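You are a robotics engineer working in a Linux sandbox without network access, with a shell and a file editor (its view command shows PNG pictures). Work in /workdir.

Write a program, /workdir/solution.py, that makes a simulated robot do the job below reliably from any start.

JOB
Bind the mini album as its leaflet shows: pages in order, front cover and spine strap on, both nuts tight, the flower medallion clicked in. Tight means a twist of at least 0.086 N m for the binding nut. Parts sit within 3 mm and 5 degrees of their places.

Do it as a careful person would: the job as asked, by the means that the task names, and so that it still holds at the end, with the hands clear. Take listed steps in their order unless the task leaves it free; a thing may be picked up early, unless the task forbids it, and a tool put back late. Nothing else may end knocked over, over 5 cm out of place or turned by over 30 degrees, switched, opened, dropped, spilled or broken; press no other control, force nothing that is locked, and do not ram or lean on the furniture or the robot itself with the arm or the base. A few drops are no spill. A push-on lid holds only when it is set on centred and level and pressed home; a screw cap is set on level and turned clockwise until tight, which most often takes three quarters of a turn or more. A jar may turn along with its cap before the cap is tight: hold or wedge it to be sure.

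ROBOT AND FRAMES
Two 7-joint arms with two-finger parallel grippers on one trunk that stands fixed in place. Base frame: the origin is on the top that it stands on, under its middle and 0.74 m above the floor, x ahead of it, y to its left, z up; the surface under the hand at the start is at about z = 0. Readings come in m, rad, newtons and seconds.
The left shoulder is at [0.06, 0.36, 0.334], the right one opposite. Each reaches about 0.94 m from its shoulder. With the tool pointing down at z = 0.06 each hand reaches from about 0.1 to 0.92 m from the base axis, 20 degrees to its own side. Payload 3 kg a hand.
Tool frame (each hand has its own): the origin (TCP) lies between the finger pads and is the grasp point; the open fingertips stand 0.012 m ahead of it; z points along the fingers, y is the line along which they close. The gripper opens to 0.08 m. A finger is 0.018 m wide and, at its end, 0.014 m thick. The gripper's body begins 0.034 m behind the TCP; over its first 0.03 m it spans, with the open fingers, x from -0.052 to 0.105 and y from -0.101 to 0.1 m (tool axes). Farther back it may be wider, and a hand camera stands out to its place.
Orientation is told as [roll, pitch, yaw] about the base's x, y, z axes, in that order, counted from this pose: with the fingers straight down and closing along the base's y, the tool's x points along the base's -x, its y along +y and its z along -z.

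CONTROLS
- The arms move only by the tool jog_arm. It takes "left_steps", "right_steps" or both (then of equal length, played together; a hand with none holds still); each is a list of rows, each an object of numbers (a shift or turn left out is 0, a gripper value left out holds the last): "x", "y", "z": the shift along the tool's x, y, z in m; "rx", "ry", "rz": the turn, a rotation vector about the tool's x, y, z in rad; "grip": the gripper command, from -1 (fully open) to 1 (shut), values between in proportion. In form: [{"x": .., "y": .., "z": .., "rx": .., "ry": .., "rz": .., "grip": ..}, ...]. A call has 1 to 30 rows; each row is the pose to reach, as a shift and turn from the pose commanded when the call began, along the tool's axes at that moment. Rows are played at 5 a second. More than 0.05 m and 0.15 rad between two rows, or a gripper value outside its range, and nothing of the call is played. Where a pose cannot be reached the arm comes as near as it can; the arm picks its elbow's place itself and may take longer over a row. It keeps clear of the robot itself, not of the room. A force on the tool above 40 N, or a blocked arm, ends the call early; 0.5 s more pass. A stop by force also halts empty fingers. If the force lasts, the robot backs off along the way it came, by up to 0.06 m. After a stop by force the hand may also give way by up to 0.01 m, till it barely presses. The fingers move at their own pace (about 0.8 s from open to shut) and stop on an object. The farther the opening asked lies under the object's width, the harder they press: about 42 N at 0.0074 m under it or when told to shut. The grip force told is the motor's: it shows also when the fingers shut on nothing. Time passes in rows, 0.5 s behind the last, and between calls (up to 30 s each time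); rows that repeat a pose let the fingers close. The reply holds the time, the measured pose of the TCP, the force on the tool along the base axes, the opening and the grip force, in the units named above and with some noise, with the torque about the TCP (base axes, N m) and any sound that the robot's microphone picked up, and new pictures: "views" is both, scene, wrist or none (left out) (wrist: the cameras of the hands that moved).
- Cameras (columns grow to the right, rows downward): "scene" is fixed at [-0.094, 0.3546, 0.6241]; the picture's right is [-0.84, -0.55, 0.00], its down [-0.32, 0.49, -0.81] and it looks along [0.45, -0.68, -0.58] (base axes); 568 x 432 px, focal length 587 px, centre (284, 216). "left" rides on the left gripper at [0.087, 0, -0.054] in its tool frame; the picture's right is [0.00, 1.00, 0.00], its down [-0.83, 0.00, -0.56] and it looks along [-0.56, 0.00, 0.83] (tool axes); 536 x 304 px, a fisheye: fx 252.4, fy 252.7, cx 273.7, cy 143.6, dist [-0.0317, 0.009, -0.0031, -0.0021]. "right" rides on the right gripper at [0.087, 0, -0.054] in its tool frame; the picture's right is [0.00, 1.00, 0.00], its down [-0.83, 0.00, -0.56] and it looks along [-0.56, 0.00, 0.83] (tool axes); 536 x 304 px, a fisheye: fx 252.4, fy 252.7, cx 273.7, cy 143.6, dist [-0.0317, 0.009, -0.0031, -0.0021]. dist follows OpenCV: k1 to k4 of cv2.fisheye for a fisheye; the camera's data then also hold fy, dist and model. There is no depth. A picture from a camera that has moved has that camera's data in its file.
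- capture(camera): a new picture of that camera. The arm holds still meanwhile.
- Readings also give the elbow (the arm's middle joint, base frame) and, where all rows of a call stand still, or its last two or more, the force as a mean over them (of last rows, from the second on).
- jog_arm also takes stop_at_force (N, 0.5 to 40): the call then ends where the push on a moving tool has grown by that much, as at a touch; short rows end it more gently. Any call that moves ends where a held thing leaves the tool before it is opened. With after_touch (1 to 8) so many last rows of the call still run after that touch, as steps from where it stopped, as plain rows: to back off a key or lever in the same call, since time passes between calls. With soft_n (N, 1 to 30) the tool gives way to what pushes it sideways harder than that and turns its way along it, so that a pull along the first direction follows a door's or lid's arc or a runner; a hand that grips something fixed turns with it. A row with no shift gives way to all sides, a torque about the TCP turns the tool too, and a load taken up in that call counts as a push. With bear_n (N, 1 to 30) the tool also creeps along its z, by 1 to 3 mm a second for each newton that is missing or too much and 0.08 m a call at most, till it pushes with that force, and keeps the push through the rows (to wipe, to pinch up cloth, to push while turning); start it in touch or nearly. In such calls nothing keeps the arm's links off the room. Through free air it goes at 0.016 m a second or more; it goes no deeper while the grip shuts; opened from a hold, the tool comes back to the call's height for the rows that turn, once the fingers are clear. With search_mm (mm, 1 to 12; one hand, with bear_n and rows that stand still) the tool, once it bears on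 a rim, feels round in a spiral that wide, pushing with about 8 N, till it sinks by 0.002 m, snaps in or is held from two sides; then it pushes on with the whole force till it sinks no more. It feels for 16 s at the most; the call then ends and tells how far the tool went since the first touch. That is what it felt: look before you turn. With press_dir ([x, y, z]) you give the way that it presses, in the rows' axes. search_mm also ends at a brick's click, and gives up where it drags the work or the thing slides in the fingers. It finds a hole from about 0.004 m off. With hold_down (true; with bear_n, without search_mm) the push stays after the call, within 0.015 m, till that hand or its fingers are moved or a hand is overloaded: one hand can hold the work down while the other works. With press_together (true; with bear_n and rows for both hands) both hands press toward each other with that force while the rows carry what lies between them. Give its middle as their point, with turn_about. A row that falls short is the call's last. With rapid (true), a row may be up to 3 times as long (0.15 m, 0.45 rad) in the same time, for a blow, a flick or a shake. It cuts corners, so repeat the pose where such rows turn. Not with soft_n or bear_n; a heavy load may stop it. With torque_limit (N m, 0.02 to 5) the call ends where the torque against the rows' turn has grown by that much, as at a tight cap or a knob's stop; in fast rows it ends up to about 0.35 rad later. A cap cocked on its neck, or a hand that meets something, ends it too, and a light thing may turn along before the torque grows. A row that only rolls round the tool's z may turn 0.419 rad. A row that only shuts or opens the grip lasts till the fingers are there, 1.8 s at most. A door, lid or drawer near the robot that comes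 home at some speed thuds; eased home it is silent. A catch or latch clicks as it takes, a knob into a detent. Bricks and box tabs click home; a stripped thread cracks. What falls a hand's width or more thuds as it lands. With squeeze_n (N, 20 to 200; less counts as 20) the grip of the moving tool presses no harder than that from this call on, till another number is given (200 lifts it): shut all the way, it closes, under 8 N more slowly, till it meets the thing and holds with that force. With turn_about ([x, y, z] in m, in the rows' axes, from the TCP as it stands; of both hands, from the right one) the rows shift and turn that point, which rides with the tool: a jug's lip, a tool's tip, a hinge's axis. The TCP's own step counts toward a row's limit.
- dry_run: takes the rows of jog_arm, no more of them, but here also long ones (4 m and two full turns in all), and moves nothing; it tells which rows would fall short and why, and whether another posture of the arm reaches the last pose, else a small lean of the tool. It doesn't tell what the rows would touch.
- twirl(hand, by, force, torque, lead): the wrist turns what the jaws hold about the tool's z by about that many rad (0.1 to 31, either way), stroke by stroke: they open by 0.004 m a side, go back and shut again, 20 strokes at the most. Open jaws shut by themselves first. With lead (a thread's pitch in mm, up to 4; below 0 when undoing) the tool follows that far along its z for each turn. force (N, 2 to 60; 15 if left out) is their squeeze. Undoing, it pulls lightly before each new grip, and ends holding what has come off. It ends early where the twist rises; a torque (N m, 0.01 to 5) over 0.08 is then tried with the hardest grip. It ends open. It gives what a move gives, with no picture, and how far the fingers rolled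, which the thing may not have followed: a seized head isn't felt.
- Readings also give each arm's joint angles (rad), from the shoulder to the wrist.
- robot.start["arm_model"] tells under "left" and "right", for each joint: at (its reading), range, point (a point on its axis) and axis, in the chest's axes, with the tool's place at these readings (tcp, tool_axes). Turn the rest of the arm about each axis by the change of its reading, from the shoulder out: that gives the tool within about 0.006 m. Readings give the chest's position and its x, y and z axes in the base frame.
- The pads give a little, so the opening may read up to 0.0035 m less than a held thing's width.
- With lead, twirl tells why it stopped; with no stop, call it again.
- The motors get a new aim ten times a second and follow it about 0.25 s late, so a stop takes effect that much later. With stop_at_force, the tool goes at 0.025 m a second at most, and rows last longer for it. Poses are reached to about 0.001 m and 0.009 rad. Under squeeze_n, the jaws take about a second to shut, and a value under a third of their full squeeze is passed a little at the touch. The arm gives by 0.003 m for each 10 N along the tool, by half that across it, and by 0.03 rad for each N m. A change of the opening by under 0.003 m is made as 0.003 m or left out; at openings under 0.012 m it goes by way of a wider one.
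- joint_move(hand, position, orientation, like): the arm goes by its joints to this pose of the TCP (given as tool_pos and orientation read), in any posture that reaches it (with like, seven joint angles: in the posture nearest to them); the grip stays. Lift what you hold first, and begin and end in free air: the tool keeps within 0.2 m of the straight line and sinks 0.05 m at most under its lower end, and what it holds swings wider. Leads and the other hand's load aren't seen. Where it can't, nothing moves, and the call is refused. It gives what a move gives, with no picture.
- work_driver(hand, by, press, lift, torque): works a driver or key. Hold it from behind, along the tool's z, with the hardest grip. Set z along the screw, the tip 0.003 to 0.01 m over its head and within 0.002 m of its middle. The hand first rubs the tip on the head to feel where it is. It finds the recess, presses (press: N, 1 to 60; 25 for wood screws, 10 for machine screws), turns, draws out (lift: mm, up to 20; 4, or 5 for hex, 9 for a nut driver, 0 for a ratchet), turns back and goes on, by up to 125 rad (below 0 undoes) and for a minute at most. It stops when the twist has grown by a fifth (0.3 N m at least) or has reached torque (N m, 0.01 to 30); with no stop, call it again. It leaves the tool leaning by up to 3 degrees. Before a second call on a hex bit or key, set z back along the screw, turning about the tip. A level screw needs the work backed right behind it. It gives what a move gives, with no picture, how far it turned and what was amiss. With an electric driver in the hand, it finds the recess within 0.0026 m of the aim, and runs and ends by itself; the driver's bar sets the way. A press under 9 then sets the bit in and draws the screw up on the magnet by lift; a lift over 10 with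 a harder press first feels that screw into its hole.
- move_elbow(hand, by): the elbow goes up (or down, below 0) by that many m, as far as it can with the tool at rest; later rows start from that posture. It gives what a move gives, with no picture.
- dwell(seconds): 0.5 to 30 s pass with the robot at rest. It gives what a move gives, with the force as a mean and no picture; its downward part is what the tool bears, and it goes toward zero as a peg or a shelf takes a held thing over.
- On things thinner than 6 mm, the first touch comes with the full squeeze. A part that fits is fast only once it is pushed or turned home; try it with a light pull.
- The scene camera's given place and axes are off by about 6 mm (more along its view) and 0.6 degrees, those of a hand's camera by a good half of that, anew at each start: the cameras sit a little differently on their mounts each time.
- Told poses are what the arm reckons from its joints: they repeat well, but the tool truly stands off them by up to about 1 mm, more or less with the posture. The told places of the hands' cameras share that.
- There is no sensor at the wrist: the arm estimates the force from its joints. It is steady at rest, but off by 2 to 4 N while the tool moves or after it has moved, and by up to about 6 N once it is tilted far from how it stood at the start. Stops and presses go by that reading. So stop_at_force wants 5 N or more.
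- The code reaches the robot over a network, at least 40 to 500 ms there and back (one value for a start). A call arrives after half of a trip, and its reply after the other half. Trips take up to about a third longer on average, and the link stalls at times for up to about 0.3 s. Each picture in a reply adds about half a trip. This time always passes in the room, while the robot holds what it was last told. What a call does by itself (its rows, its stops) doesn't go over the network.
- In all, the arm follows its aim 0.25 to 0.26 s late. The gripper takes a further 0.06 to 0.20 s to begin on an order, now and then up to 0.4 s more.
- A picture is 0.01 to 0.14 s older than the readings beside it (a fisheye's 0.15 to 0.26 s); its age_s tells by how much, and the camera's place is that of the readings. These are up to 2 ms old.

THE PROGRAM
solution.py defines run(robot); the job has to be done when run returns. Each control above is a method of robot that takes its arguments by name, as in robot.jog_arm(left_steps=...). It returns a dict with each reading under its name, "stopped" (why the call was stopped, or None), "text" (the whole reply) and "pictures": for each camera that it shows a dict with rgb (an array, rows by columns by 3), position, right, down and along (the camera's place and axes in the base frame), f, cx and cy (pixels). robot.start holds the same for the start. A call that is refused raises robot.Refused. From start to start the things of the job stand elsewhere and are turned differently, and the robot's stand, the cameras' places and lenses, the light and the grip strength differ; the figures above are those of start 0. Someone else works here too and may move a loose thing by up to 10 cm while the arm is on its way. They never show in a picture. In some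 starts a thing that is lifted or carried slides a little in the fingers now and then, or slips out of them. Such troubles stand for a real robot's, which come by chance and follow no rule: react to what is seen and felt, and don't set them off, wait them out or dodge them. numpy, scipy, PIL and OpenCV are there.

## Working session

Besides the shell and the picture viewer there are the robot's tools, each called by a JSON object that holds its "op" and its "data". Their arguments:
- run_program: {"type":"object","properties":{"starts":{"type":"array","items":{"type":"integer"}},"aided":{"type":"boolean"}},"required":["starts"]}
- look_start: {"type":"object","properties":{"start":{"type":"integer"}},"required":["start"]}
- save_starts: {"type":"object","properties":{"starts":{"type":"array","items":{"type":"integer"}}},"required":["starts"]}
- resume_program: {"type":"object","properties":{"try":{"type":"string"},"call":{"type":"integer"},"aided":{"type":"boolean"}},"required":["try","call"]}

Start 0 reads:
time: 0.0
left_tool_pos: [0.6292, -0.0685, 0.3091]
left_orientation: [0.0, 0.0, 0.002]
left_contact_force: [0.0, 0.0, 0.0]
left_moment: [0.0, 0.0, 0.0]
left_opening: 0.0799
left_finger_force: 0.0
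left_joint angles: [0.592, 0.546, 0.072, 1.353, -0.04, 1.244, 0.667]
left_elbow: [0.2511, 0.224, 0.5609]
right_tool_pos: [0.3604, -0.5156, 0.2843]
right_orientation: [0.0, 0.0, 0.0]
right_contact_force: [0.0, 0.0, 0.0]
right_moment: [0.0, 0.0, 0.0]
right_opening: 0.0799
right_finger_force: 0.0
right_joint angles: [-0.546, -0.611, 0.07, 2.78, 0.049, 0.972, -0.517]
right_elbow: [-0.0338, -0.2959, 0.6398]
chest position: [-0.0001, -0.0, 0.3339]
chest axes: [[1.0, 0.0004, 0.0], [-0.0004, 1.0, 0.0], [0.0, 0.0, 1.0]]
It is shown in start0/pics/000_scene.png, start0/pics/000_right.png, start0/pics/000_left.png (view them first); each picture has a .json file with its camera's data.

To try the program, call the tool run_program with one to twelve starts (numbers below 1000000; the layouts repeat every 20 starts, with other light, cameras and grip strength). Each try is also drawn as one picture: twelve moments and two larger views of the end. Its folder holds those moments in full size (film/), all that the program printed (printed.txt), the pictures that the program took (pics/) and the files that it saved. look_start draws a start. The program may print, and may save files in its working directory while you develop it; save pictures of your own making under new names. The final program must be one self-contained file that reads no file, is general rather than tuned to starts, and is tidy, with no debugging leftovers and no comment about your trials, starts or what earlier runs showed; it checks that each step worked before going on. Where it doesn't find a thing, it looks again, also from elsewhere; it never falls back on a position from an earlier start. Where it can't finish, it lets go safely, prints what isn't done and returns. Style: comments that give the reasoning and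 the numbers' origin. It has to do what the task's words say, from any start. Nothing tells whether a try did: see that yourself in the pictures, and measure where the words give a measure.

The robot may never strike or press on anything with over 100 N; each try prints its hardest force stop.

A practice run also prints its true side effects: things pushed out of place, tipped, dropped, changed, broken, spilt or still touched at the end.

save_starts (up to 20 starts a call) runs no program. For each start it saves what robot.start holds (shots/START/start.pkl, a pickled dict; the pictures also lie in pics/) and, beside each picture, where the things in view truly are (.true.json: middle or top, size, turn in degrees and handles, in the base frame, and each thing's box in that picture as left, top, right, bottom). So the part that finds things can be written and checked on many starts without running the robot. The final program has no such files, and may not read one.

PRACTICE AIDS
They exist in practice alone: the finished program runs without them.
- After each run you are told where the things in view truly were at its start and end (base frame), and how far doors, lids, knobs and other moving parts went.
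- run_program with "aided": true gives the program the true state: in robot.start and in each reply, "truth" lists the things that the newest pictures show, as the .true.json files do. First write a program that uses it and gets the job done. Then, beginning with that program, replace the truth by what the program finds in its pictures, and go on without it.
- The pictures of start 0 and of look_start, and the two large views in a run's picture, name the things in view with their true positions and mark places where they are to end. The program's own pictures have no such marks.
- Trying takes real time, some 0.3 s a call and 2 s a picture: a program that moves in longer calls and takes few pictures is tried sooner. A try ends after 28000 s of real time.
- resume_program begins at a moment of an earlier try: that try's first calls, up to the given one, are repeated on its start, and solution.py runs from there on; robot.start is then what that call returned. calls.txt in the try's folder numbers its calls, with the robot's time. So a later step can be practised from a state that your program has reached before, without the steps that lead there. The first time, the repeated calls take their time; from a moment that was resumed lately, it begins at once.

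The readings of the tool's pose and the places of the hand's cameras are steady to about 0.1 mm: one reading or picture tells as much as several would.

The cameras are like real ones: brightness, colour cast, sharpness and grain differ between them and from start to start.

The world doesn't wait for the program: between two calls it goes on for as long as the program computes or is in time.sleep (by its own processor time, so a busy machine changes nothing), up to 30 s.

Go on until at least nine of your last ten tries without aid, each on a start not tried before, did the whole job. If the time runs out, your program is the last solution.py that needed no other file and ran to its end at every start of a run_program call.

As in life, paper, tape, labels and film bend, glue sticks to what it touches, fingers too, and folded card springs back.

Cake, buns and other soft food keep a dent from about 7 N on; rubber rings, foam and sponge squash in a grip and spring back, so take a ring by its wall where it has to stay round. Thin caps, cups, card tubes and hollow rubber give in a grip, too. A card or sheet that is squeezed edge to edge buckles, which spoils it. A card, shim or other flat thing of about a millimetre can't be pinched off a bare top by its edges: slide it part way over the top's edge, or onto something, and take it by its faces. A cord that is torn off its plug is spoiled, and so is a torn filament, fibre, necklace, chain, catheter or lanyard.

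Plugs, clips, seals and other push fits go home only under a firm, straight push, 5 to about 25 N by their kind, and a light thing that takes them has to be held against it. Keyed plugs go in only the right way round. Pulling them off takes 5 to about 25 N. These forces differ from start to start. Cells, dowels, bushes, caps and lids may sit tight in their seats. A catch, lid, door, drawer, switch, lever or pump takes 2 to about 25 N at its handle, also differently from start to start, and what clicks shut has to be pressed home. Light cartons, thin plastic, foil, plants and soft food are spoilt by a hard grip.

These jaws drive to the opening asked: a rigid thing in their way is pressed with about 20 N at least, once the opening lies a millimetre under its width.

```bash
cd /workdir; ls -laR . | head -50; cat start0/pics/*.json; nproc; free -g
```

```text
.:
total 16
drwxr-xr-x  4 agent agent 4096 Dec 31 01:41 .
drwxr-xr-x 22 root  root  4096 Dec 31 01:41 ..
drwxr-xr-x  2 agent agent 4096 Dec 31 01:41 pics
drwxr-xr-x  3 agent agent 4096 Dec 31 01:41 start0

./pics:
total 8
drwxr-xr-x 2 agent agent 4096 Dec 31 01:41 .
drwxr-xr-x 4 agent agent 4096 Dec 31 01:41 ..

./start0:
total 12
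drwxr-xr-x 3 agent agent 4096 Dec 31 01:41 .
drwxr-xr-x 4 agent agent 4096 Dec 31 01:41 ..
drwxr-xr-x 2 agent agent 4096 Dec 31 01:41 pics

./start0/pics:
total 924
drwxr-xr-x 2 agent agent   4096 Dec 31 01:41 .
drwxr-xr-x 3 agent agent   4096 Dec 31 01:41 ..
-rw-r--r-- 1 agent agent    275 Jan  1  1970 000_left.json
-rw-r--r-- 1 agent agent 254868 Jan  1  1970 000_left.png
-rw-r--r-- 1 agent agent    269 Jan  1  1970 000_right.json
-rw-r--r-- 1 agent agent 238439 Jan  1  1970 000_right.png
-rw-r--r-- 1 agent agent    199 Jan  1  1970 000_scene.json
-rw-r--r-- 1 agent agent 421929 Jan  1  1970 000_scene.png
{"position": [0.5414, -0.0691, 0.3628], "right": [-0.0008, 1.0, -0.0007], "down": [0.8277, 0.0011, 0.5612], "along": [0.5612, -0.0001, -0.8277], "f": 252.4, "cx": 273.7, "cy": 143.6, "fy": 252.7, "dist": [-0.0317, 0.009, -0.0031, -0.0021], "model": "fisheye", "age_s": 0.241}{"position": [0.274, -0.5154, 0.3379], "right": [0.0002, 1.0, -0.0006], "down": [0.8272, 0.0002, 0.562], "along": [0.562, -0.0007, -0.8272], "f": 252.4, "cx": 273.7, "cy": 143.6, "fy": 252.7, "dist": [-0.0317, 0.009, -0.0031, -0.0021], "model": "fisheye", "age_s": 0.2}{"position": [-0.094, 0.3546, 0.6241], "right": [-0.8363, -0.5483, 0.0], "down": [-0.3198, 0.4877, -0.8123], "along": [0.4454, -0.6793, -0.5832], "f": 586.6, "cx": 284.0, "cy": 216.0, "age_s": 0.053}2
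               total        used        free      shared  buff/cache   available
Mem:               3           0           3           0           0           3
Swap:              0           0           0
```

View /workdir/start0/pics/000_scene.png

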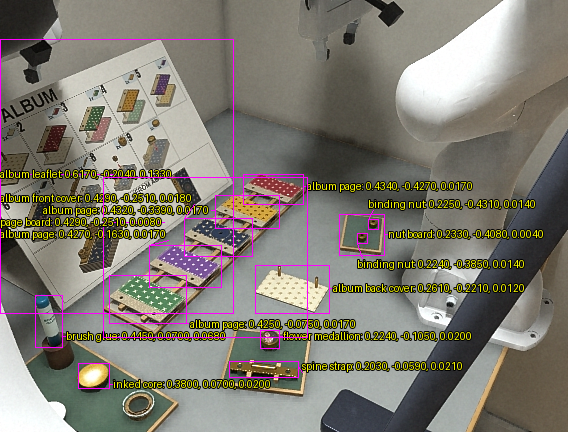

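View /workdir/start0/pics/000_right.png

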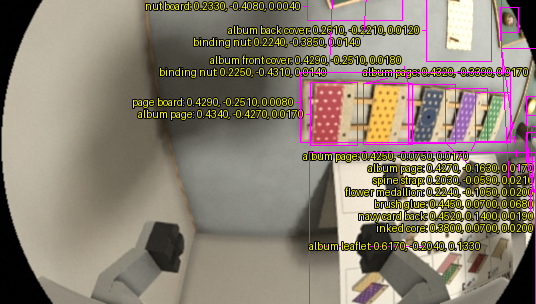

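View /workdir/start0/pics/000_left.png

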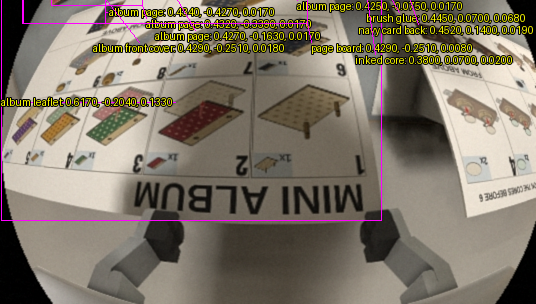

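{"op": "save_starts", "data": {"starts": [0,1,2,3,4,5,6,7,8,9,10,11,12,13,14,15,16,17,18,19]}}

```text
shots/0: start.pkl, pics/000_scene.true.json, pics/000_right.true.json, pics/000_left.true.json
shots/1: start.pkl, pics/000_scene.true.json, pics/000_right.true.json, pics/000_left.true.json
shots/2: start.pkl, pics/000_scene.true.json, pics/000_right.true.json, pics/000_left.true.json
shots/3: start.pkl, pics/000_scene.true.json, pics/000_right.true.json, pics/000_left.true.json
shots/4: start.pkl, pics/000_scene.true.json, pics/000_right.true.json, pics/000_left.true.json
shots/5: start.pkl, pics/000_scene.true.json, pics/000_right.true.json, pics/000_left.true.json
shots/6: start.pkl, pics/000_scene.true.json, pics/000_right.true.json, pics/000_left.true.json
shots/7: start.pkl, pics/000_scene.true.json, pics/000_right.true.json, pics/000_left.true.json
shots/8: start.pkl, pics/000_scene.true.json, pics/000_right.true.json, pics/000_left.true.json
shots/9: start.pkl, pics/000_scene.true.json, pics/000_right.true.json, pics/000_left.true.json
shots/10: start.pkl, pics/000_scene.true.json, pics/000_right.true.json, pics/000_left.true.json
shots/11: start.pkl, pics/000_scene.true.json, pics/000_right.true.json, pics/000_left.true.json
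shots/12: start.pkl, pics/000_scene.true.json, pics/000_right.true.json, pics/000_left.true.json
shots/13: start.pkl, pics/000_scene.true.json, pics/000_right.true.json, pics/000_left.true.json
shots/14: start.pkl, pics/000_scene.true.json, pics/000_right.true.json, pics/000_left.true.json
shots/15: start.pkl, pics/000_scene.true.json, pics/000_right.true.json, pics/000_left.true.json
shots/16: start.pkl, pics/000_scene.true.json, pics/000_right.true.json, pics/000_left.true.json
shots/17: start.pkl, pics/000_scene.true.json, pics/000_right.true.json, pics/000_left.true.json
shots/18: start.pkl, pics/000_scene.true.json, pics/000_right.true.json, pics/000_left.true.json
shots/19: start.pkl, pics/000_scene.true.json, pics/000_right.true.json, pics/000_left.true.json
```

{"op": "look_start", "data": {"start": 1}}

```text
time: 0.0
left_tool_pos: [0.6272, 0.1419, 0.3144]
left_orientation: [0.0, 0.0, 0.0]
left_contact_force: [0.0, 0.0, 0.0]
left_moment: [0.0, 0.0, 0.0]
left_opening: 0.0801
left_finger_force: 0.0
left_joint angles: [0.297, 0.194, 0.075, 1.864, -0.016, 1.084, 0.377]
left_elbow: [0.1941, 0.3128, 0.628]
right_tool_pos: [0.4281, -0.2974, 0.2805]
right_orientation: [-0.007, 0.0, 0.002]
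right_contact_force: [0.0, 0.0, 0.0]
right_moment: [0.0, 0.0, 0.0]
right_opening: 0.0801
right_finger_force: 0.0
right_joint angles: [0.091, -0.475, 0.08, 2.69, 0.037, 0.927, 0.138]
right_elbow: [-0.012, -0.3601, 0.653]
chest position: [-0.0001, 0.0, 0.334]
chest axes: [[1.0, 0.0, 0.0], [0.0, 1.0, 0.0], [0.0, 0.0, 1.0]]
pictures: runs/002_start1/pics/000_scene.png, runs/002_start1/pics/000_right.png, runs/002_start1/pics/000_left.png
```

```bash
cd /workdir; ls -R shots/0 runs; cat shots/0/pics/000_scene.true.json; python3 -c "
import pickle
d=pickle.load(open('shots/0/start.pkl','rb'))
for k,v in d.items():
    if k!='pictures': print(k, v)
print({k:list(v.keys()) for k,v in d['pictures'].items()})
"; python3 -c "import cv2, scipy, numpy, sys; print(cv2.__version__, scipy.__version__, numpy.__version__, sys.version)"
```

```text
runs:
002_start1

runs/002_start1:
pics

runs/002_start1/pics:
000_left.json
000_left.png
000_right.json
000_right.png
000_scene.json
000_scene.png

shots/0:
pics
start.pkl

shots/0/pics:
000_left.json
000_left.png
000_left.true.json
000_right.json
000_right.png
000_right.true.json
000_scene.json
000_scene.png
000_scene.true.json
{"time_s": 0.0, "things": [{"name": "album back cover", "centre": [0.261, -0.221, 0.012], "size": [0.058, 0.1, 0.024], "yaw": 97.0, "tilt": 0, "foot_top_z": [0.0, 0.024], "box": [255, 265, 329, 313]}, {"name": "album page", "centre": [0.434, -0.427, 0.017], "size": [0.058, 0.1, 0.002], "yaw": -88.0, "tilt": 0, "foot_top_z": [0.016, 0.019], "box": [243, 174, 303, 204]}, {"name": "album page", "centre": [0.425, -0.075, 0.017], "size": [0.058, 0.1, 0.002], "yaw": -88.0, "tilt": 0, "foot_top_z": [0.016, 0.019], "box": [109, 275, 186, 323]}, {"name": "album page", "centre": [0.432, -0.339, 0.017], "size": [0.058, 0.1, 0.002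], "yaw": -88.0, "tilt": 0, "foot_top_z": [0.016, 0.019], "box": [215, 195, 279, 228]}, {"name": "album page", "centre": [0.427, -0.163, 0.017], "size": [0.058, 0.1, 0.002], "yaw": -88.0, "tilt": 0, "foot_top_z": [0.016, 0.019], "box": [149, 245, 221, 287]}, {"name": "album front cover", "centre": [0.429, -0.251, 0.018], "size": [0.058, 0.1, 0.003], "yaw": -88.0, "tilt": 0, "foot_top_z": [0.016, 0.019], "box": [184, 218, 252, 256]}, {"name": "spine strap", "centre": [0.203, -0.059, 0.021], "size": [0.013, 0.09, 0.009], "yaw": -65.0, "tilt": 0, "foot_top_z": [0.016, 0.025], "box": [229, 361, 298, 377]}, {"name": "binding nut", "centre": [0.224, -0.385, 0.014], "size": [0.016, 0.016, 0.012], "yaw": 112.0, "tilt": 0, "foot_top_z": [0.008, 0.02], "box": [357, 233, 367, 243]}, {"name": "binding nut", "centre": [0.225, -0.431, 0.014], "size": [0.016, 0.016, 0.012], "yaw": 112.0, "tilt": 0, "foot_top_z": [0.008, 0.02], "box": [368, 219, 378, 229]}, {"name": "flower medallion", "centre": [0.224, -0.105, 0.02], "size": [0.026, 0.026, 0.013], "yaw": -65.0, "tilt": 0, "foot_top_z": [0.013, 0.027], "box": [260, 330, 279, 348]}, {"name": "album leaflet", "centre": [0.617, -0.204, 0.133], "size": [0.42, 0.193, 0.265], "yaw": -90.0, "tilt": 0, "foot_top_z": [0.0, 0.265], "box": [0, 39, 233, 313]}, {"name": "nut board", "centre": [0.233, -0.408, 0.004], "size": [0.1, 0.07, 0.008], "yaw": -68.0, "tilt": 0, "foot_top_z": [0.0, 0.008], "box": [339, 214, 384, 255]}, {"name": "brush glue", "centre": [0.445, 0.07, 0.068], "size": [0.016, 0.016, 0.108], "yaw": -90.0, "tilt": 0, "foot_top_z": [0.014, 0.122], "box": [35, 295, 62, 347]}, {"name": "page board", "centre": [0.429, -0.251, 0.008], "size": [0.44, 0.1, 0.016], "yaw": -88.0, "tilt": 0, "foot_top_z": [0.0, 0.016], "box": [103, 177, 307,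 337]}, {"name": "navy card back", "centre": [0.452, 0.14, 0.019], "size": [0.038, 0.038, 0.001], "yaw": -90.0, "tilt": 0, "foot_top_z": [0.018, 0.019]}, {"name": "inked core", "centre": [0.38, 0.07, 0.02], "size": [0.038, 0.038, 0.003], "yaw": -90.0, "tilt": 0, "foot_top_z": [0.018, 0.021], "box": [78, 363, 109, 388]}]}stopped None
text time: 0.0
left_tool_pos: [0.6292, -0.0685, 0.3091]
left_orientation: [0.0, 0.0, 0.002]
left_contact_force: [0.0, 0.0, 0.0]
left_moment: [0.0, 0.0, 0.0]
left_opening: 0.0799
left_finger_force: 0.0
left_joint angles: [0.592, 0.546, 0.072, 1.353, -0.04, 1.244, 0.667]
left_elbow: [0.2511, 0.224, 0.5609]
right_tool_pos: [0.3604, -0.5156, 0.2843]
right_orientation: [0.0, 0.0, 0.0]
right_contact_force: [0.0, 0.0, 0.0]
right_moment: [0.0, 0.0, 0.0]
right_opening: 0.0799
right_finger_force: 0.0
right_joint angles: [-0.546, -0.611, 0.07, 2.78, 0.049, 0.972, -0.517]
right_elbow: [-0.0338, -0.2959, 0.6398]
chest position: [-0.0001, -0.0, 0.3339]
chest axes: [[1.0, 0.0004, 0.0], [-0.0004, 1.0, 0.0], [0.0, 0.0, 1.0]]
time 0.0
left_tool_pos [0.6292, -0.0685, 0.3091]
left_orientation [0.0, 0.0, 0.002]
left_contact_force [0.0, 0.0, 0.0]
left_moment [0.0, 0.0, 0.0]
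left_opening 0.0799
left_finger_force 0.0
left_joint angles [0.592, 0.546, 0.072, 1.353, -0.04, 1.244, 0.667]
left_elbow [0.2511, 0.224, 0.5609]
right_tool_pos [0.3604, -0.5156, 0.2843]
right_orientation [0.0, 0.0, 0.0]
right_contact_force [0.0, 0.0, 0.0]
right_moment [0.0, 0.0, 0.0]
right_opening 0.0799
right_finger_force 0.0
right_joint angles [-0.546, -0.611, 0.07, 2.78, 0.049, 0.972, -0.517]
right_elbow [-0.0338, -0.2959, 0.6398]
chest position [-0.0001, -0.0, 0.3339]
chest axes [[1.0, 0.0004, 0.0], [-0.0004, 1.0, 0.0], [0.0, 0.0, 1.0]]
arm_model {'left': {'at': [0.59184, 0.54576, 0.07226, 1.35315, -0.03927, 1.24494, 0.66741], 'range': [[-2.86234, 2.86234], [-1.72788, 1.72788], [-2.86234, 2.86234], [0.10472, 3.03687], [-2.86234, 2.86234], [-0.57596, 3.12414], [-3.64774, 2.07694]], 'point': [[0.06, 0.36, 0.0], [0.06, 0.36, 0.0], [0.1961, 0.2685, 0.2701], [0.2512, 0.2243, 0.2274], [0.5599, -0.0142, 0.1822], [0.5599, -0.0142, 0.1822], [0.629, -0.0686, 0.0751]], 'axis': [[0.0, 0.0, -1.0], [0.5578, 0.83, 0.0], [-0.4308, 0.2896, -0.8547], [0.6075, 0.7934, -0.0374], [-0.7446, 0.5853, 0.321], [0.6179, 0.7862, -0.0002], [0.0009, -0.0004, 1.0]], 'slides': [False, False, False, False, False, False, False], 'tcp': [0.6289, -0.0685, -0.0249], 'tool_axes': [[-1.0, -0.0013, 0.0009], [-0.0013, 1.0, 0.0004], [-0.0009, 0.0004, -1.0]]}, 'right': {'at': [-0.54594, -0.61087, 0.06894, 2.78066, 0.04817, 0.97145, -0.51697], 'range': [[-2.86234, 2.86234], [-1.72788, 1.72788], [-2.86234, 2.86234], [0.10472, 3.03687], [-2.86234, 2.86234], [-0.57596, 3.12414], [-3.64774, 2.07694]], 'point': [[0.06, -0.36, 0.0], [0.06, -0.36, 0.0], [-0.0949, -0.2659, 0.2589], [-0.0344, -0.296, 0.3061], [0.2837, -0.4721, 0.1575], [0.2837, -0.4721, 0.1575], [0.3603, -0.5155, 0.0505]], 'axis': [[0.0, 0.0, 1.0], [0.5192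, 0.8547, 0.0], [-0.4903, 0.2978, 0.8191], [0.4697, 0.8819, -0.0395], [0.718, -0.4077, -0.5642], [0.4939, 0.8695, 0.0002], [0.0001, 0.0002, -1.0]], 'slides': [False, False, False, False, False, False, False], 'tcp': [0.3603, -0.5155, -0.0495], 'tool_axes': [[-1.0, -0.0004, -0.0001], [-0.0004, 1.0, 0.0002], [0.0001, 0.0002, -1.0]]}}
{'scene': ['position', 'right', 'down', 'along', 'f', 'cx', 'cy', 'age_s', 'rgb'], 'right': ['position', 'right', 'down', 'along', 'f', 'cx', 'cy', 'fy', 'dist', 'model', 'age_s', 'rgb'], 'left': ['position', 'right', 'down', 'along', 'f', 'cx', 'cy', 'fy', 'dist', 'model', 'age_s', 'rgb']}
4.12.0 1.16.1 2.3.5 3.13.15 (main, Aug  5 2026, 12:25:43) [GCC 15.3.0]
```

View /workdir/runs/002_start1/pics/000_scene.png

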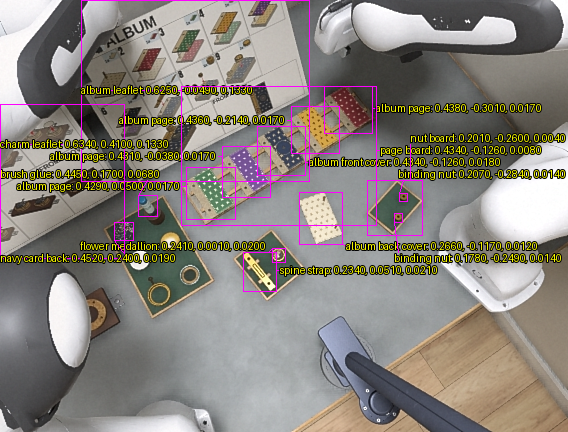

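```bash
cd /workdir; mkdir -p v; cat > tools.py <<'E'
import pickle, json, numpy as np, cv2
def load(s): return pickle.load(open(f'/workdir/shots/{s}/start.pkl','rb'))
def truth(s):
    out={}
    for c in ['scene','right','left']:
        for t in json.load(open(f'/workdir/shots/{s}/pics/000_{c}.true.json'))['things']:
            out[(t['name'],tuple(t['centre']))]=t
    return list(out.values())
def save(name,rgb,k=1):
    if k!=1: rgb=cv2.resize(rgb,None,fx=k,fy=k,interpolation=cv2.INTER_CUBIC)
    cv2.imwrite(name,np.ascontiguousarray(rgb[:,:,::-1]) if rgb.ndim==3 else rgb)
def montage(ims,n):
    h=max(i.shape[0] for i in ims); w=max(i.shape[1] for i in ims)
    rows=(len(ims)+n-1)//n
    M=np.zeros((rows*h,n*w,3),np.uint8)
    for k,i in enumerate(ims):
        if i.ndim==2: i=np.dstack([i]*3)
        M[k//n*h:k//n*h+i.shape[0],k%n*w:k%n*w+i.shape[1]]=i
    return M
E
python3 -c "
from tools import *
for g in range(4):
    ims=[]
    for s in range(g*6,min(20,g*6+6)):
        im=load(s)['pictures']['scene']['rgb'].copy()
        cv2.putText(im,str(s),(5,25),0,1,(255,0,0),2)
        ims.append(im)
    save(f'v/m{g}.png',montage(ims,3))
for s in range(20):
    d=load(s); p=d['pictures']['scene']
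    print(s,p['position'],p['along'],p['f'],p['rgb'].shape,d['left_tool_pos'],d['right_tool_pos'],d['chest position'], d['pictures']['right']['rgb'].shape, d['pictures']['right']['f'])
for s in range(20):
    print(s, end=' ')
    for t in truth(s):
        if t['name'] in ['album back cover','album front cover','spine strap','binding nut','flower medallion','album leaflet','page board']: print(t['name'].split()[-2][:3]+t['name'].split()[-1][:3],t['centre'][:2],t['yaw'],end=' | ')
    print()
"
```

```text
0 [-0.094   0.3546  0.6241] [ 0.4454 -0.6793 -0.5832] 586.6 (432, 568, 3) [0.6292, -0.0685, 0.3091] [0.3604, -0.5156, 0.2843] [-0.0001, -0.0, 0.3339] (304, 536, 3) 252.4
1 [0.045  0.1127 0.9803] [ 0.2531 -0.161  -0.9539] 497.7 (432, 568, 3) [0.6272, 0.1419, 0.3144] [0.4281, -0.2974, 0.2805] [-0.0001, 0.0, 0.334] (304, 536, 3) 252.4
2 [-0.0539 -0.0083  0.9792] [ 0.2491  0.0088 -0.9684] 532.8 (432, 568, 3) [0.5423, 0.1399, 0.2692] [0.4221, -0.3587, 0.3095] [0.0001, -0.0, 0.334] (304, 536, 3) 252.4
3 [0.0894 0.6384 0.3027] [ 0.4286 -0.874  -0.2288] 593.5 (432, 568, 3) [0.5668, 0.106, 0.2367] [0.5406, -0.4008, 0.2519] [-0.0001, 0.0001, 0.3341] (304, 536, 3) 252.4
4 [-0.1515  0.3499  0.7373] [ 0.4921 -0.5089 -0.7063] 593.5 (432, 568, 3) [0.5535, 0.0172, 0.248] [0.44, -0.3302, 0.2385] [-0.0001, 0.0001, 0.334] (304, 536, 3) 252.4
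5 [-0.1934  0.4072  0.7778] [ 0.4816 -0.5276 -0.6998] 545.4 (432, 568, 3) [0.5936, 0.1357, 0.3275] [0.4928, -0.277, 0.2911] [-0.0001, -0.0, 0.334] (304, 536, 3) 252.4
6 [-0.06   -0.1293  0.9775] [ 0.3896  0.0169 -0.9208] 432.7 (432, 568, 3) [0.5807, 0.0686, 0.2854] [0.5849, -0.3389, 0.3387] [0.0001, -0.0001, 0.334] (304, 536, 3) 252.4
7 [-0.1048 -0.0283  0.8848] [ 0.3638 -0.186  -0.9127] 289.7 (432, 568, 3) [0.5582, 0.0451, 0.3013] [0.5722, -0.3851, 0.2397] [0.0001, 0.0, 0.3341] (304, 536, 3) 252.4
8 [-0.0998 -0.0154  0.8849] [ 0.398  -0.1015 -0.9117] 221.9 (432, 568, 3) [0.6153, 0.1509, 0.2841] [0.4548, -0.3594, 0.2904] [0.0002, -0.0, 0.334] (304, 536, 3) 252.4
9 [ 0.0721 -0.0929  1.0236] [ 0.1612  0.009  -0.9869] 546.7 (432, 568, 3) [0.5901, 0.0564, 0.3059] [0.5661, -0.3942, 0.3285] [0.0, -0.0001, 0.334] (304, 536, 3) 252.4
10 [-0.0765  0.1716  0.8051] [ 0.4746 -0.3899 -0.7891] 540.5 (432, 568, 3) [0.6217, -0.0158, 0.3142] [0.3885, -0.3899, 0.3172] [0.0001, 0.0002, 0.3341] (304, 536, 3) 252.4
11 [-0.0026  0.1093  0.9897] [ 0.3023 -0.2586 -0.9175] 367.4 (432, 568, 3) [0.5747, 0.078, 0.33] [0.5784, -0.385, 0.3197] [-0.0001, 0.0002, 0.334] (304, 536, 3) 252.4
12 [-0.103  -0.0158  0.8825] [ 0.3613 -0.1004 -0.927 ] 217.5 (432, 568, 3) [0.5762, 0.1953, 0.3294] [0.5439, -0.3244, 0.2886] [-0.0001, -0.0001, 0.334] (304, 536, 3) 252.4
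13 [-0.1416  0.293   0.8359] [ 0.4489 -0.4273 -0.7848] 528.1 (432, 568, 3) [0.5423, 0.171, 0.2533] [0.4914, -0.2682, 0.2767] [0.0001, -0.0001, 0.3339] (304, 536, 3) 252.4
14 [-0.0115  0.3582  1.1589] [ 0.2393 -0.5566 -0.7956] 593.5 (432, 568, 3) [0.5792, -0.0066, 0.2343] [0.4259, -0.5194, 0.34] [-0.0001, -0.0001, 0.334] (304, 536, 3) 252.4
15 [-0.0867  0.2013  0.8504] [ 0.4344 -0.3995 -0.8073] 450.7 (432, 568, 3) [0.5523, -0.0439, 0.3424] [0.4682, -0.3897, 0.3279] [-0.0001, 0.0002, 0.3339] (304, 536, 3) 252.4
16 [0.1172 0.5457 0.5881] [ 0.3872 -0.7309 -0.562 ] 593.5 (432, 568, 3) [0.5735, 0.0644, 0.3099] [0.5139, -0.4324, 0.2383] [0.0001, 0.0001, 0.3339] (304, 536, 3) 252.4
17 [-0.1329  0.395   0.7464] [ 0.4537 -0.6104 -0.6493] 569.8 (432, 568, 3) [0.61, 0.1124, 0.2834] [0.4814, -0.4691, 0.2848] [0.0, 0.0001, 0.3339] (304, 536, 3) 252.4
18 [0.001  0.1349 0.9426] [ 0.2934 -0.2434 -0.9245] 398.7 (432, 568, 3) [0.5484, 0.113, 0.2727] [0.5402, -0.3367, 0.2499] [-0.0001, -0.0001, 0.334] (304, 536, 3) 252.4
19 [-0.0336 -0.1073  0.9585] [ 0.2385  0.0528 -0.9697] 518.0 (432, 568, 3) [0.4831, 0.0437, 0.2461] [0.4236, -0.3441, 0.2961] [-0.0001, -0.0001, 0.3341] (304, 536, 3) 252.4
0 baccov [0.261, -0.221] 97.0 | frocov [0.429, -0.251] -88.0 | spistr [0.203, -0.059] -65.0 | binnut [0.224, -0.385] 112.0 | binnut [0.225, -0.431] 112.0 | flomed [0.224, -0.105] -65.0 | alblea [0.617, -0.204] -90.0 | pagboa [0.429, -0.251] -88.0 | 
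1 baccov [0.266, -0.117] 78.0 | frocov [0.434, -0.126] -88.0 | spistr [0.234, 0.051] -83.0 | binnut [0.178, -0.249] 83.0 | binnut [0.207, -0.284] 105.0 | flomed [0.241, 0.001] -83.0 | alblea [0.625, -0.049] -92.0 | pagboa [0.434, -0.126] -88.0 | 
2 baccov [0.163, -0.083] -94.0 | frocov [0.308, -0.121] -90.0 | spistr [0.163, 0.062] -69.0 | binnut [0.105, -0.17] 104.0 | binnut [0.117, -0.218] 104.0 | flomed [0.181, 0.016] -69.0 | alblea [0.512, -0.001] -94.0 | 
3 baccov [0.271, -0.089] -114.0 | frocov [0.435, -0.128] -90.0 | spistr [0.303, 0.081] -97.0 | binnut [0.273, -0.221] 94.0 | binnut [0.284, -0.286] -11.0 | flomed [0.297, 0.031] -97.0 | alblea [0.604, -0.168] -92.0 | 
4 baccov [0.245, -0.128] -77.0 | frocov [0.433, -0.161] -87.0 | spistr [0.162, 0.034] -62.0 | binnut [0.292, -0.248] 91.0 | binnut [0.293, -0.298] 91.0 | flomed [0.186, -0.01] -62.0 | alblea [0.613, -0.053] -89.0 | pagboa [0.433, -0.161] -87.0 | 
5 baccov [0.189, -0.06] -102.0 | frocov [0.321, -0.15] -88.0 | spistr [0.134, 0.087] -93.0 | binnut [0.108, -0.16] 84.0 | binnut [0.097, -0.195] -125.0 | flomed [0.132, 0.037] -93.0 | alblea [0.511, -0.019] -93.0 | pagboa [0.321, -0.15] -88.0 | 
6 baccov [0.201, -0.082] -61.0 | frocov [0.381, -0.111] -88.0 | spistr [0.222, 0.081] -100.0 | binnut [0.21, -0.233] 66.0 | binnut [0.19, -0.278] 66.0 | flomed [0.213, 0.032] -100.0 | alblea [0.57, -0.042] -87.0 | pagboa [0.381, -0.111] -88.0 | 
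7 baccov [0.232, -0.121] -92.0 | frocov [0.37, -0.138] -92.0 | spistr [0.214, 0.071] -126.0 | flomed [0.185, 0.03] -126.0 | alblea [0.555, -0.053] -93.0 | pagboa [0.37, -0.138] -92.0 | 
8 baccov [0.24, -0.078] -82.0 | frocov [0.37, -0.152] -87.0 | spistr [0.199, 0.094] -93.0 | flomed [0.197, 0.044] -93.0 | alblea [0.565, -0.137] -86.0 | pagboa [0.37, -0.152] -87.0 | 
9 baccov [0.231, -0.104] -17.0 | frocov [0.384, -0.116] -92.0 | spistr [0.202, 0.106] -116.0 | binnut [0.25, -0.224] -42.0 | binnut [0.245, -0.305] 10.0 | flomed [0.18, 0.061] -116.0 | alblea [0.578, -0.15] -88.0 | pagboa [0.384, -0.116] -92.0 | 
10 baccov [0.259, -0.169] -88.0 | frocov [0.409, -0.157] -90.0 | spistr [0.263, -0.023] -69.0 | binnut [0.214, -0.291] 121.0 | binnut [0.24, -0.334] 121.0 | flomed [0.281, -0.07] -69.0 | alblea [0.609, -0.24] -87.0 | pagboa [0.409, -0.157] -90.0 | 
11 baccov [0.187, -0.067] -115.0 | frocov [0.364, -0.093] -91.0 | spistr [0.165, 0.085] -82.0 | flomed [0.172, 0.035] -82.0 | alblea [0.558, -0.119] -83.0 | pagboa [0.364, -0.093] -91.0 | 
12 baccov [0.128, -0.079] 162.0 | frocov [0.327, -0.072] -91.0 | spistr [0.188, 0.117] -110.0 | flomed [0.171, 0.07] -110.0 | alblea [0.501, -0.03] -89.0 | pagboa [0.327, -0.072] -91.0 | 
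13 baccov [0.179, -0.071] 108.0 | frocov [0.377, -0.065] -88.0 | spistr [0.203, 0.09] -116.0 | binnut [0.143, -0.167] 67.0 | binnut [0.11, -0.225] 55.0 | flomed [0.181, 0.046] -116.0 | alblea [0.568, -0.03] -88.0 | 
14 baccov [0.23, -0.324] 176.0 | frocov [0.427, -0.34] -93.0 | spistr [0.244, -0.139] -63.0 | binnut [0.223, -0.507] 168.0 | binnut [0.219, -0.536] 76.0 | flomed [0.267, -0.183] -63.0 | 
15 baccov [0.292, -0.173] -95.0 | frocov [0.437, -0.164] -90.0 | spistr [0.153, -0.031] -86.0 | binnut [0.197, -0.255] 109.0 | binnut [0.204, -0.305] 39.0 | flomed [0.166, -0.071] 80.0 | alblea [0.613, -0.113] -86.0 | pagboa [0.437, -0.164] -90.0 | 
16 baccov [0.278, -0.112] -99.0 | frocov [0.431, -0.164] -86.0 | spistr [0.247, 0.048] -86.0 | binnut [0.3, -0.232] 66.0 | binnut [0.28, -0.277] 66.0 | flomed [0.243, -0.015] -27.0 | alblea [0.63, -0.045] -91.0 | pagboa [0.431, -0.164] -86.0 | 
17 baccov [0.283, -0.132] -89.0 | frocov [0.423, -0.16] -87.0 | spistr [0.184, 0.007] -104.0 | binnut [0.3, -0.224] 78.0 | binnut [0.274, -0.267] 78.0 | flomed [0.172, -0.042] -104.0 | alblea [0.619, -0.149] -86.0 | 
18 baccov [0.232, -0.115] -82.0 | frocov [0.361, -0.073] -91.0 | spistr [0.182, 0.072] -73.0 | binnut [0.203, -0.205] 97.0 | binnut [0.21, -0.254] 97.0 | flomed [0.197, 0.025] -73.0 | alblea [0.546, -0.056] -90.0 | pagboa [0.361, -0.073] -91.0 | 
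19 baccov [0.159, -0.081] -80.0 | frocov [0.326, -0.154] -94.0 | spistr [0.17, 0.124] -110.0 | binnut [0.123, -0.171] 86.0 | binnut [0.119, -0.221] 86.0 | flomed [0.153, 0.077] -110.0 | alblea [0.515, -0.095] -89.0 | pagboa [0.326, -0.154] -94.0 | 
```

View /workdir/v/m0.png

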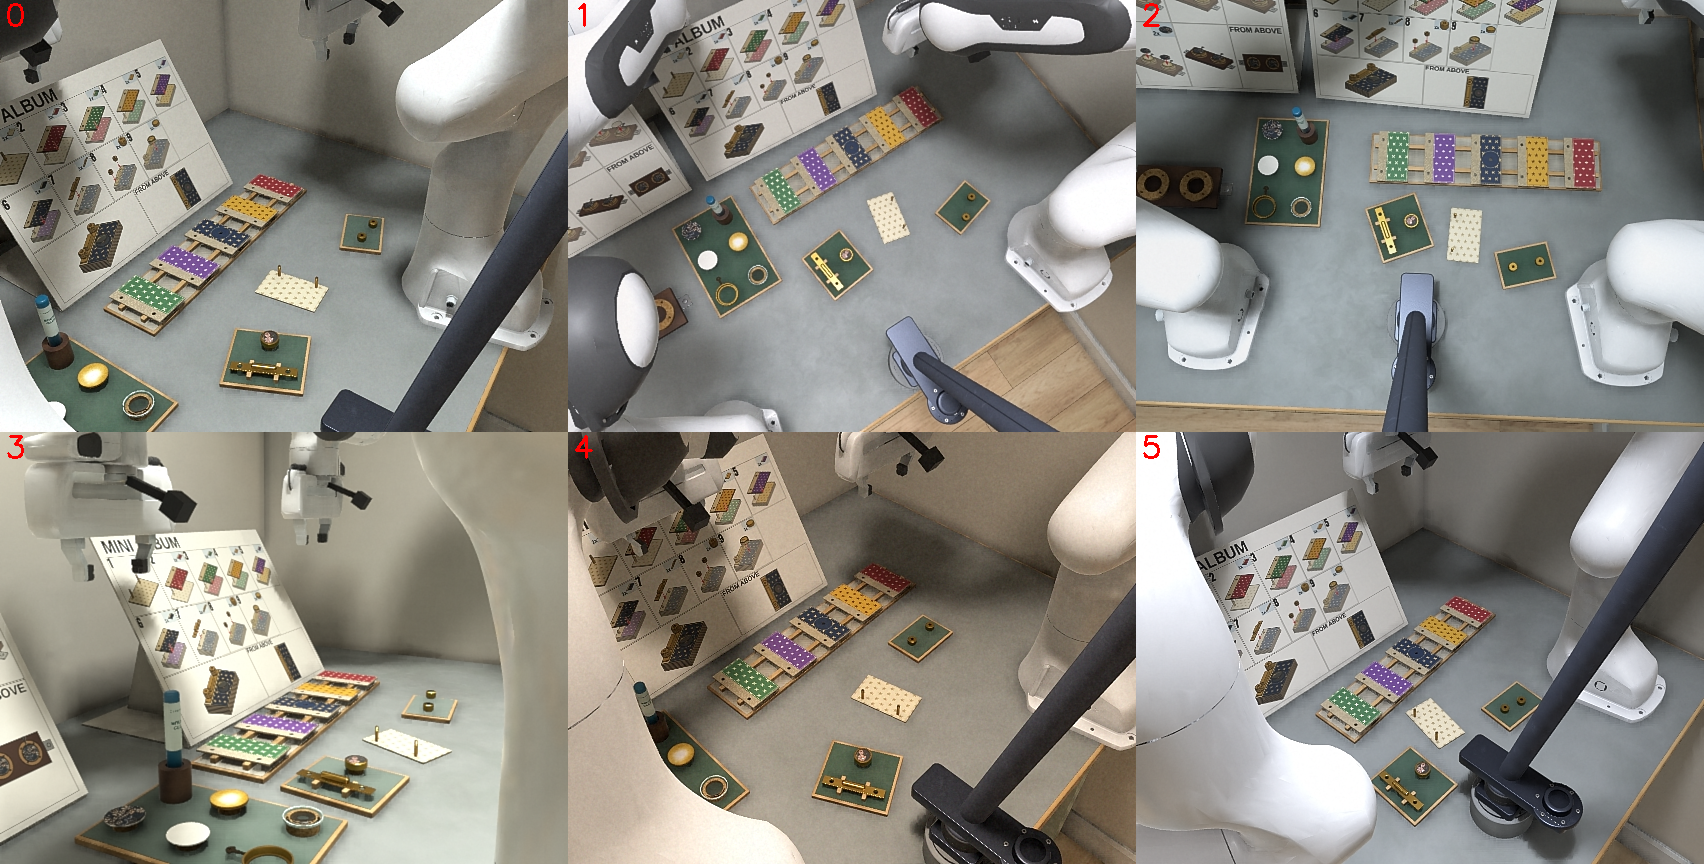

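View /workdir/v/m1.png

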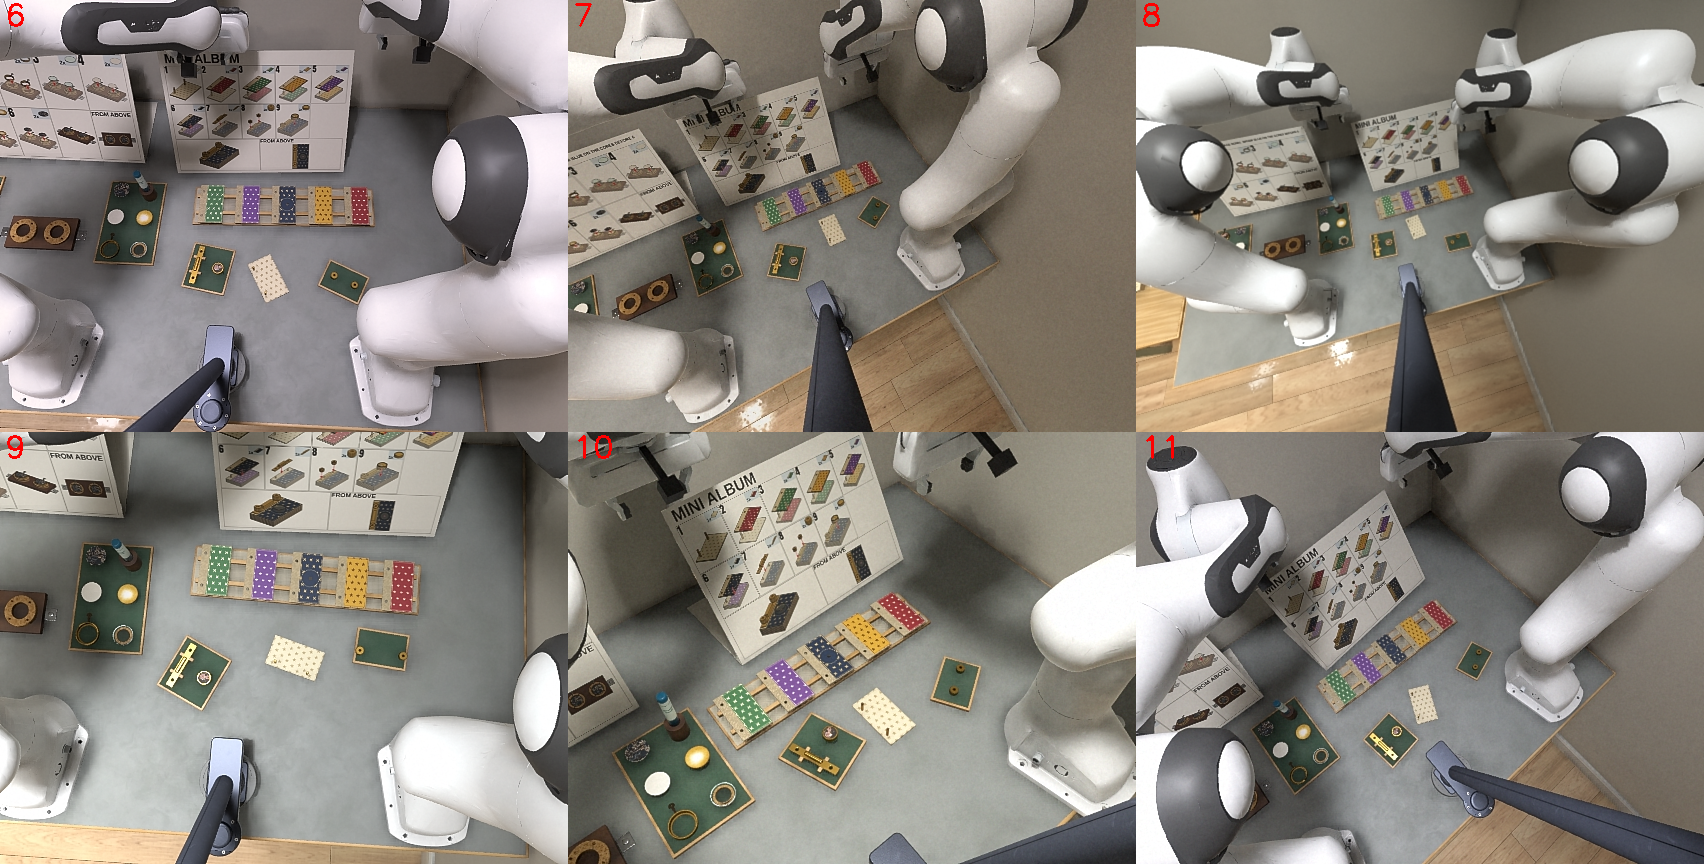

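View /workdir/v/m2.png

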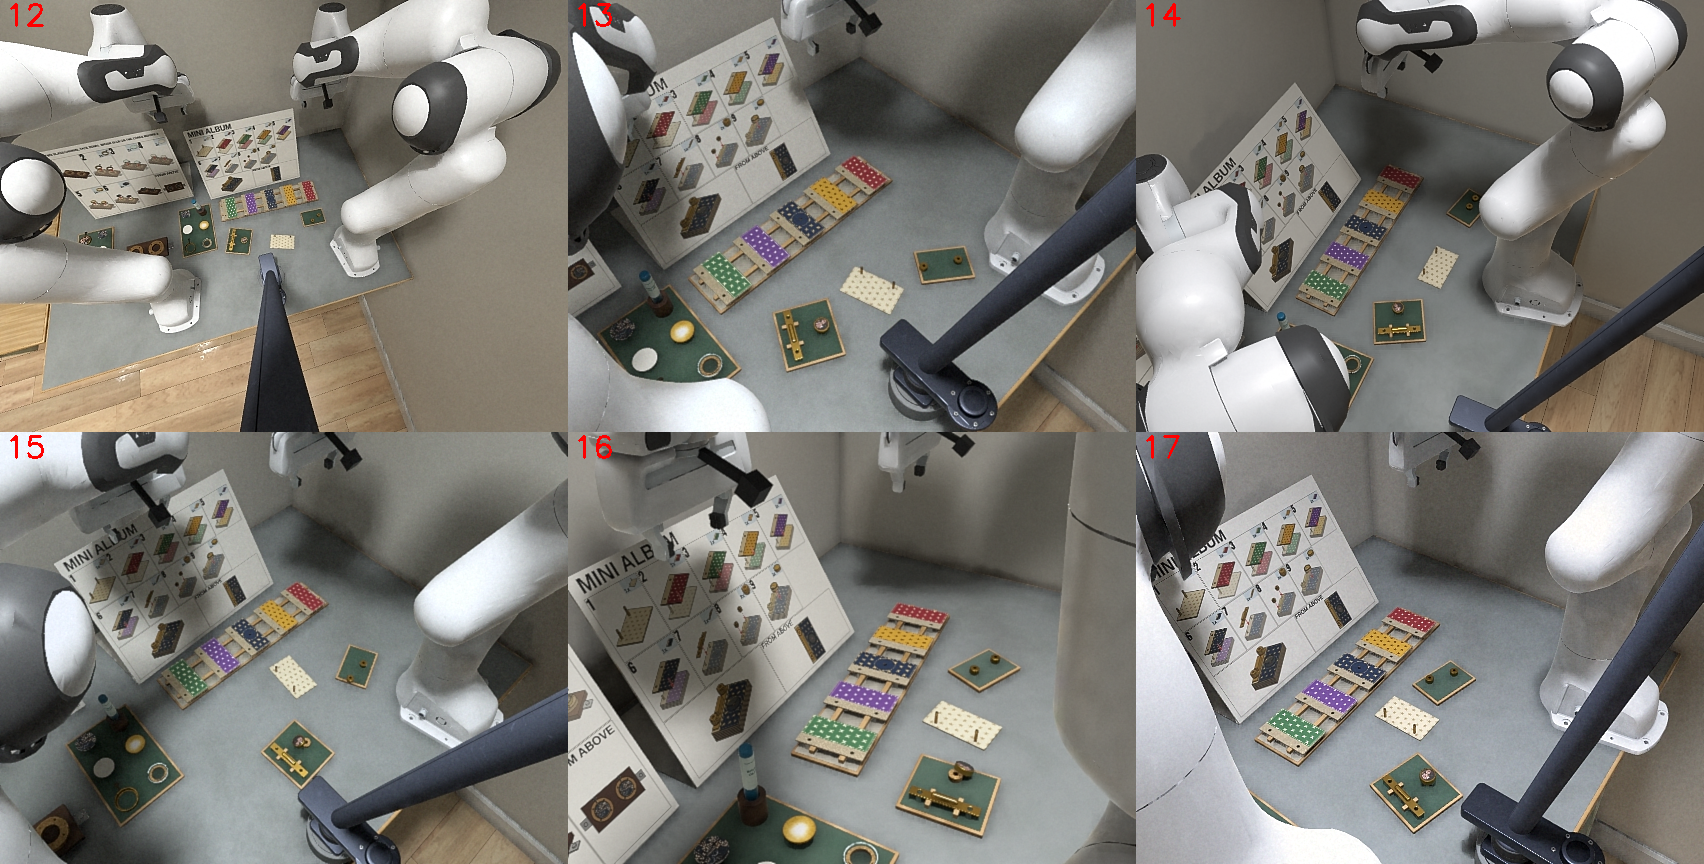

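```bash
cd /workdir; mkdir -p src; cat > src/lib0.py <<'E'
import numpy as np, cv2, pickle
from scipy.spatial.transform import Rotation as Rot
R0=np.diag([-1.,1,-1])
def rpy(o): return Rot.from_euler('xyz',o).as_matrix()@R0
def down(yaw,pitch=0): return Rot.from_euler('xyz',[0,pitch,yaw]).as_matrix()@R0
class Arm:
    def __init__(s,robot,side,st):
        s.r=robot; s.side=side; s.st=st; s.n=0
    def upd(s,rep):
        s.st.update({k:v for k,v in rep.items()}); return rep
    @property
    def p(s): return np.array(s.st[s.side+'_tool_pos'])
    @property
    def R(s): return rpy(s.st[s.side+'_orientation'])
    @property
    def F(s): return np.array(s.st[s.side+'_contact_force'])
    def jog(s,rows,**kw):
        return s.upd(s.r.jog_arm(**{s.side+'_steps':rows},**kw))
    def go(s,p,R=None,step=0.03,turn=0.12,grip=None,hold=1,**kw):
        R=s.R if R is None else R
        d=s.R.T@(np.array(p)-s.p); rv=Rot.from_matrix(s.R.T@R).as_rotvec()
        n=max(1,int(np.ceil(max(np.linalg.norm(d)/step,np.linalg.norm(rv)/turn))))
        if n+hold>30:
            s.go(s.p+s.R@d/2,s.R@Rot.from_rotvec(rv/2).as_matrix(),step,turn,grip,0,**kw)
            return s.go(p,R,step,turn,grip,hold,**kw)
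        rows=[]
        for i in list(range(1,n+1))+[n]*hold:
            a=i/n; r=dict(zip(['x','y','z','rx','ry','rz'],map(float,np.r_[d*a,rv*a])))
            if grip is not None: r['grip']=grip
            rows.append(r)
        rep=s.jog(rows,**kw)
        print(s.side,'go',np.round(p,4),'->',s.p,s.st[s.side+'_orientation'],'F',s.F,'stop',rep['stopped'],'t',rep['time'])
        return rep
    def cap(s,name,cam=None):
        cam=cam or s.side
        rep=s.r.capture(camera=cam); s.upd(rep)
        pickle.dump({k:v for k,v in rep.items()},open(name+'.pkl','wb'))
        return rep['pictures'][cam]
def gripval(w): return float(np.clip(1-2*w/0.08,-1,1))
E
cat > src/e1.py <<'E'
def run(robot):
    st=dict(robot.start); R=Arm(robot,'right',st); L=Arm(robot,'left',st)
    T={}
    for t in robot.start['truth']: T.setdefault(t['name'],[]).append(t)
    print(list(T))
    L.go([0.45,0.35,0.35])
    c=lambda n,i=0: np.array(T[n][i]['centre'])
    lf=c('album leaflet')
    R.go([0.40,-0.3,0.3])
    for k,dy in enumerate([-0.12,0,0.12]):
        R.go([lf[0]-0.11,lf[1]+dy,0.25],down(0,-0.3)); R.cap(f'leafU{k}')
    for k,dy in enumerate([0.12,0,-0.12]):
        R.go([lf[0]-0.16,lf[1]+dy,0.13],down(0,-0.3)); R.cap(f'leafL{k}')
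    fc=c('album front cover')
    R.go([fc[0],fc[1],0.10],down(0)); R.cap('fc10')
    R.go([fc[0],fc[1],0.04],down(0)); R.cap('fc4')
    R.go([fc[0],fc[1]+0.088,0.04],down(0)); R.cap('pg4')
    R.go([fc[0]-0.06,fc[1]+0.044,0.04],down(0)); R.cap('pg4b')
    R.go([fc[0]-0.06,fc[1]+0.044,0.1],down(0))
    for n,nm in [('spine strap','strap'),('flower medallion','med'),('album back cover','back'),('binding nut','nut')]:
        p=c(n)
        R.go([p[0],p[1],0.1],down(0)); R.cap(nm+'10')
        R.go([p[0],p[1],0.045],down(0)); R.cap(nm+'4')
        R.go([p[0],p[1],0.045],down(1.0)); R.cap(nm+'4b')
        R.go([p[0],p[1],0.1],down(0))
    print(st['text'])
E
cat src/lib0.py src/e1.py > solution.py
```

```text
(no output)
```

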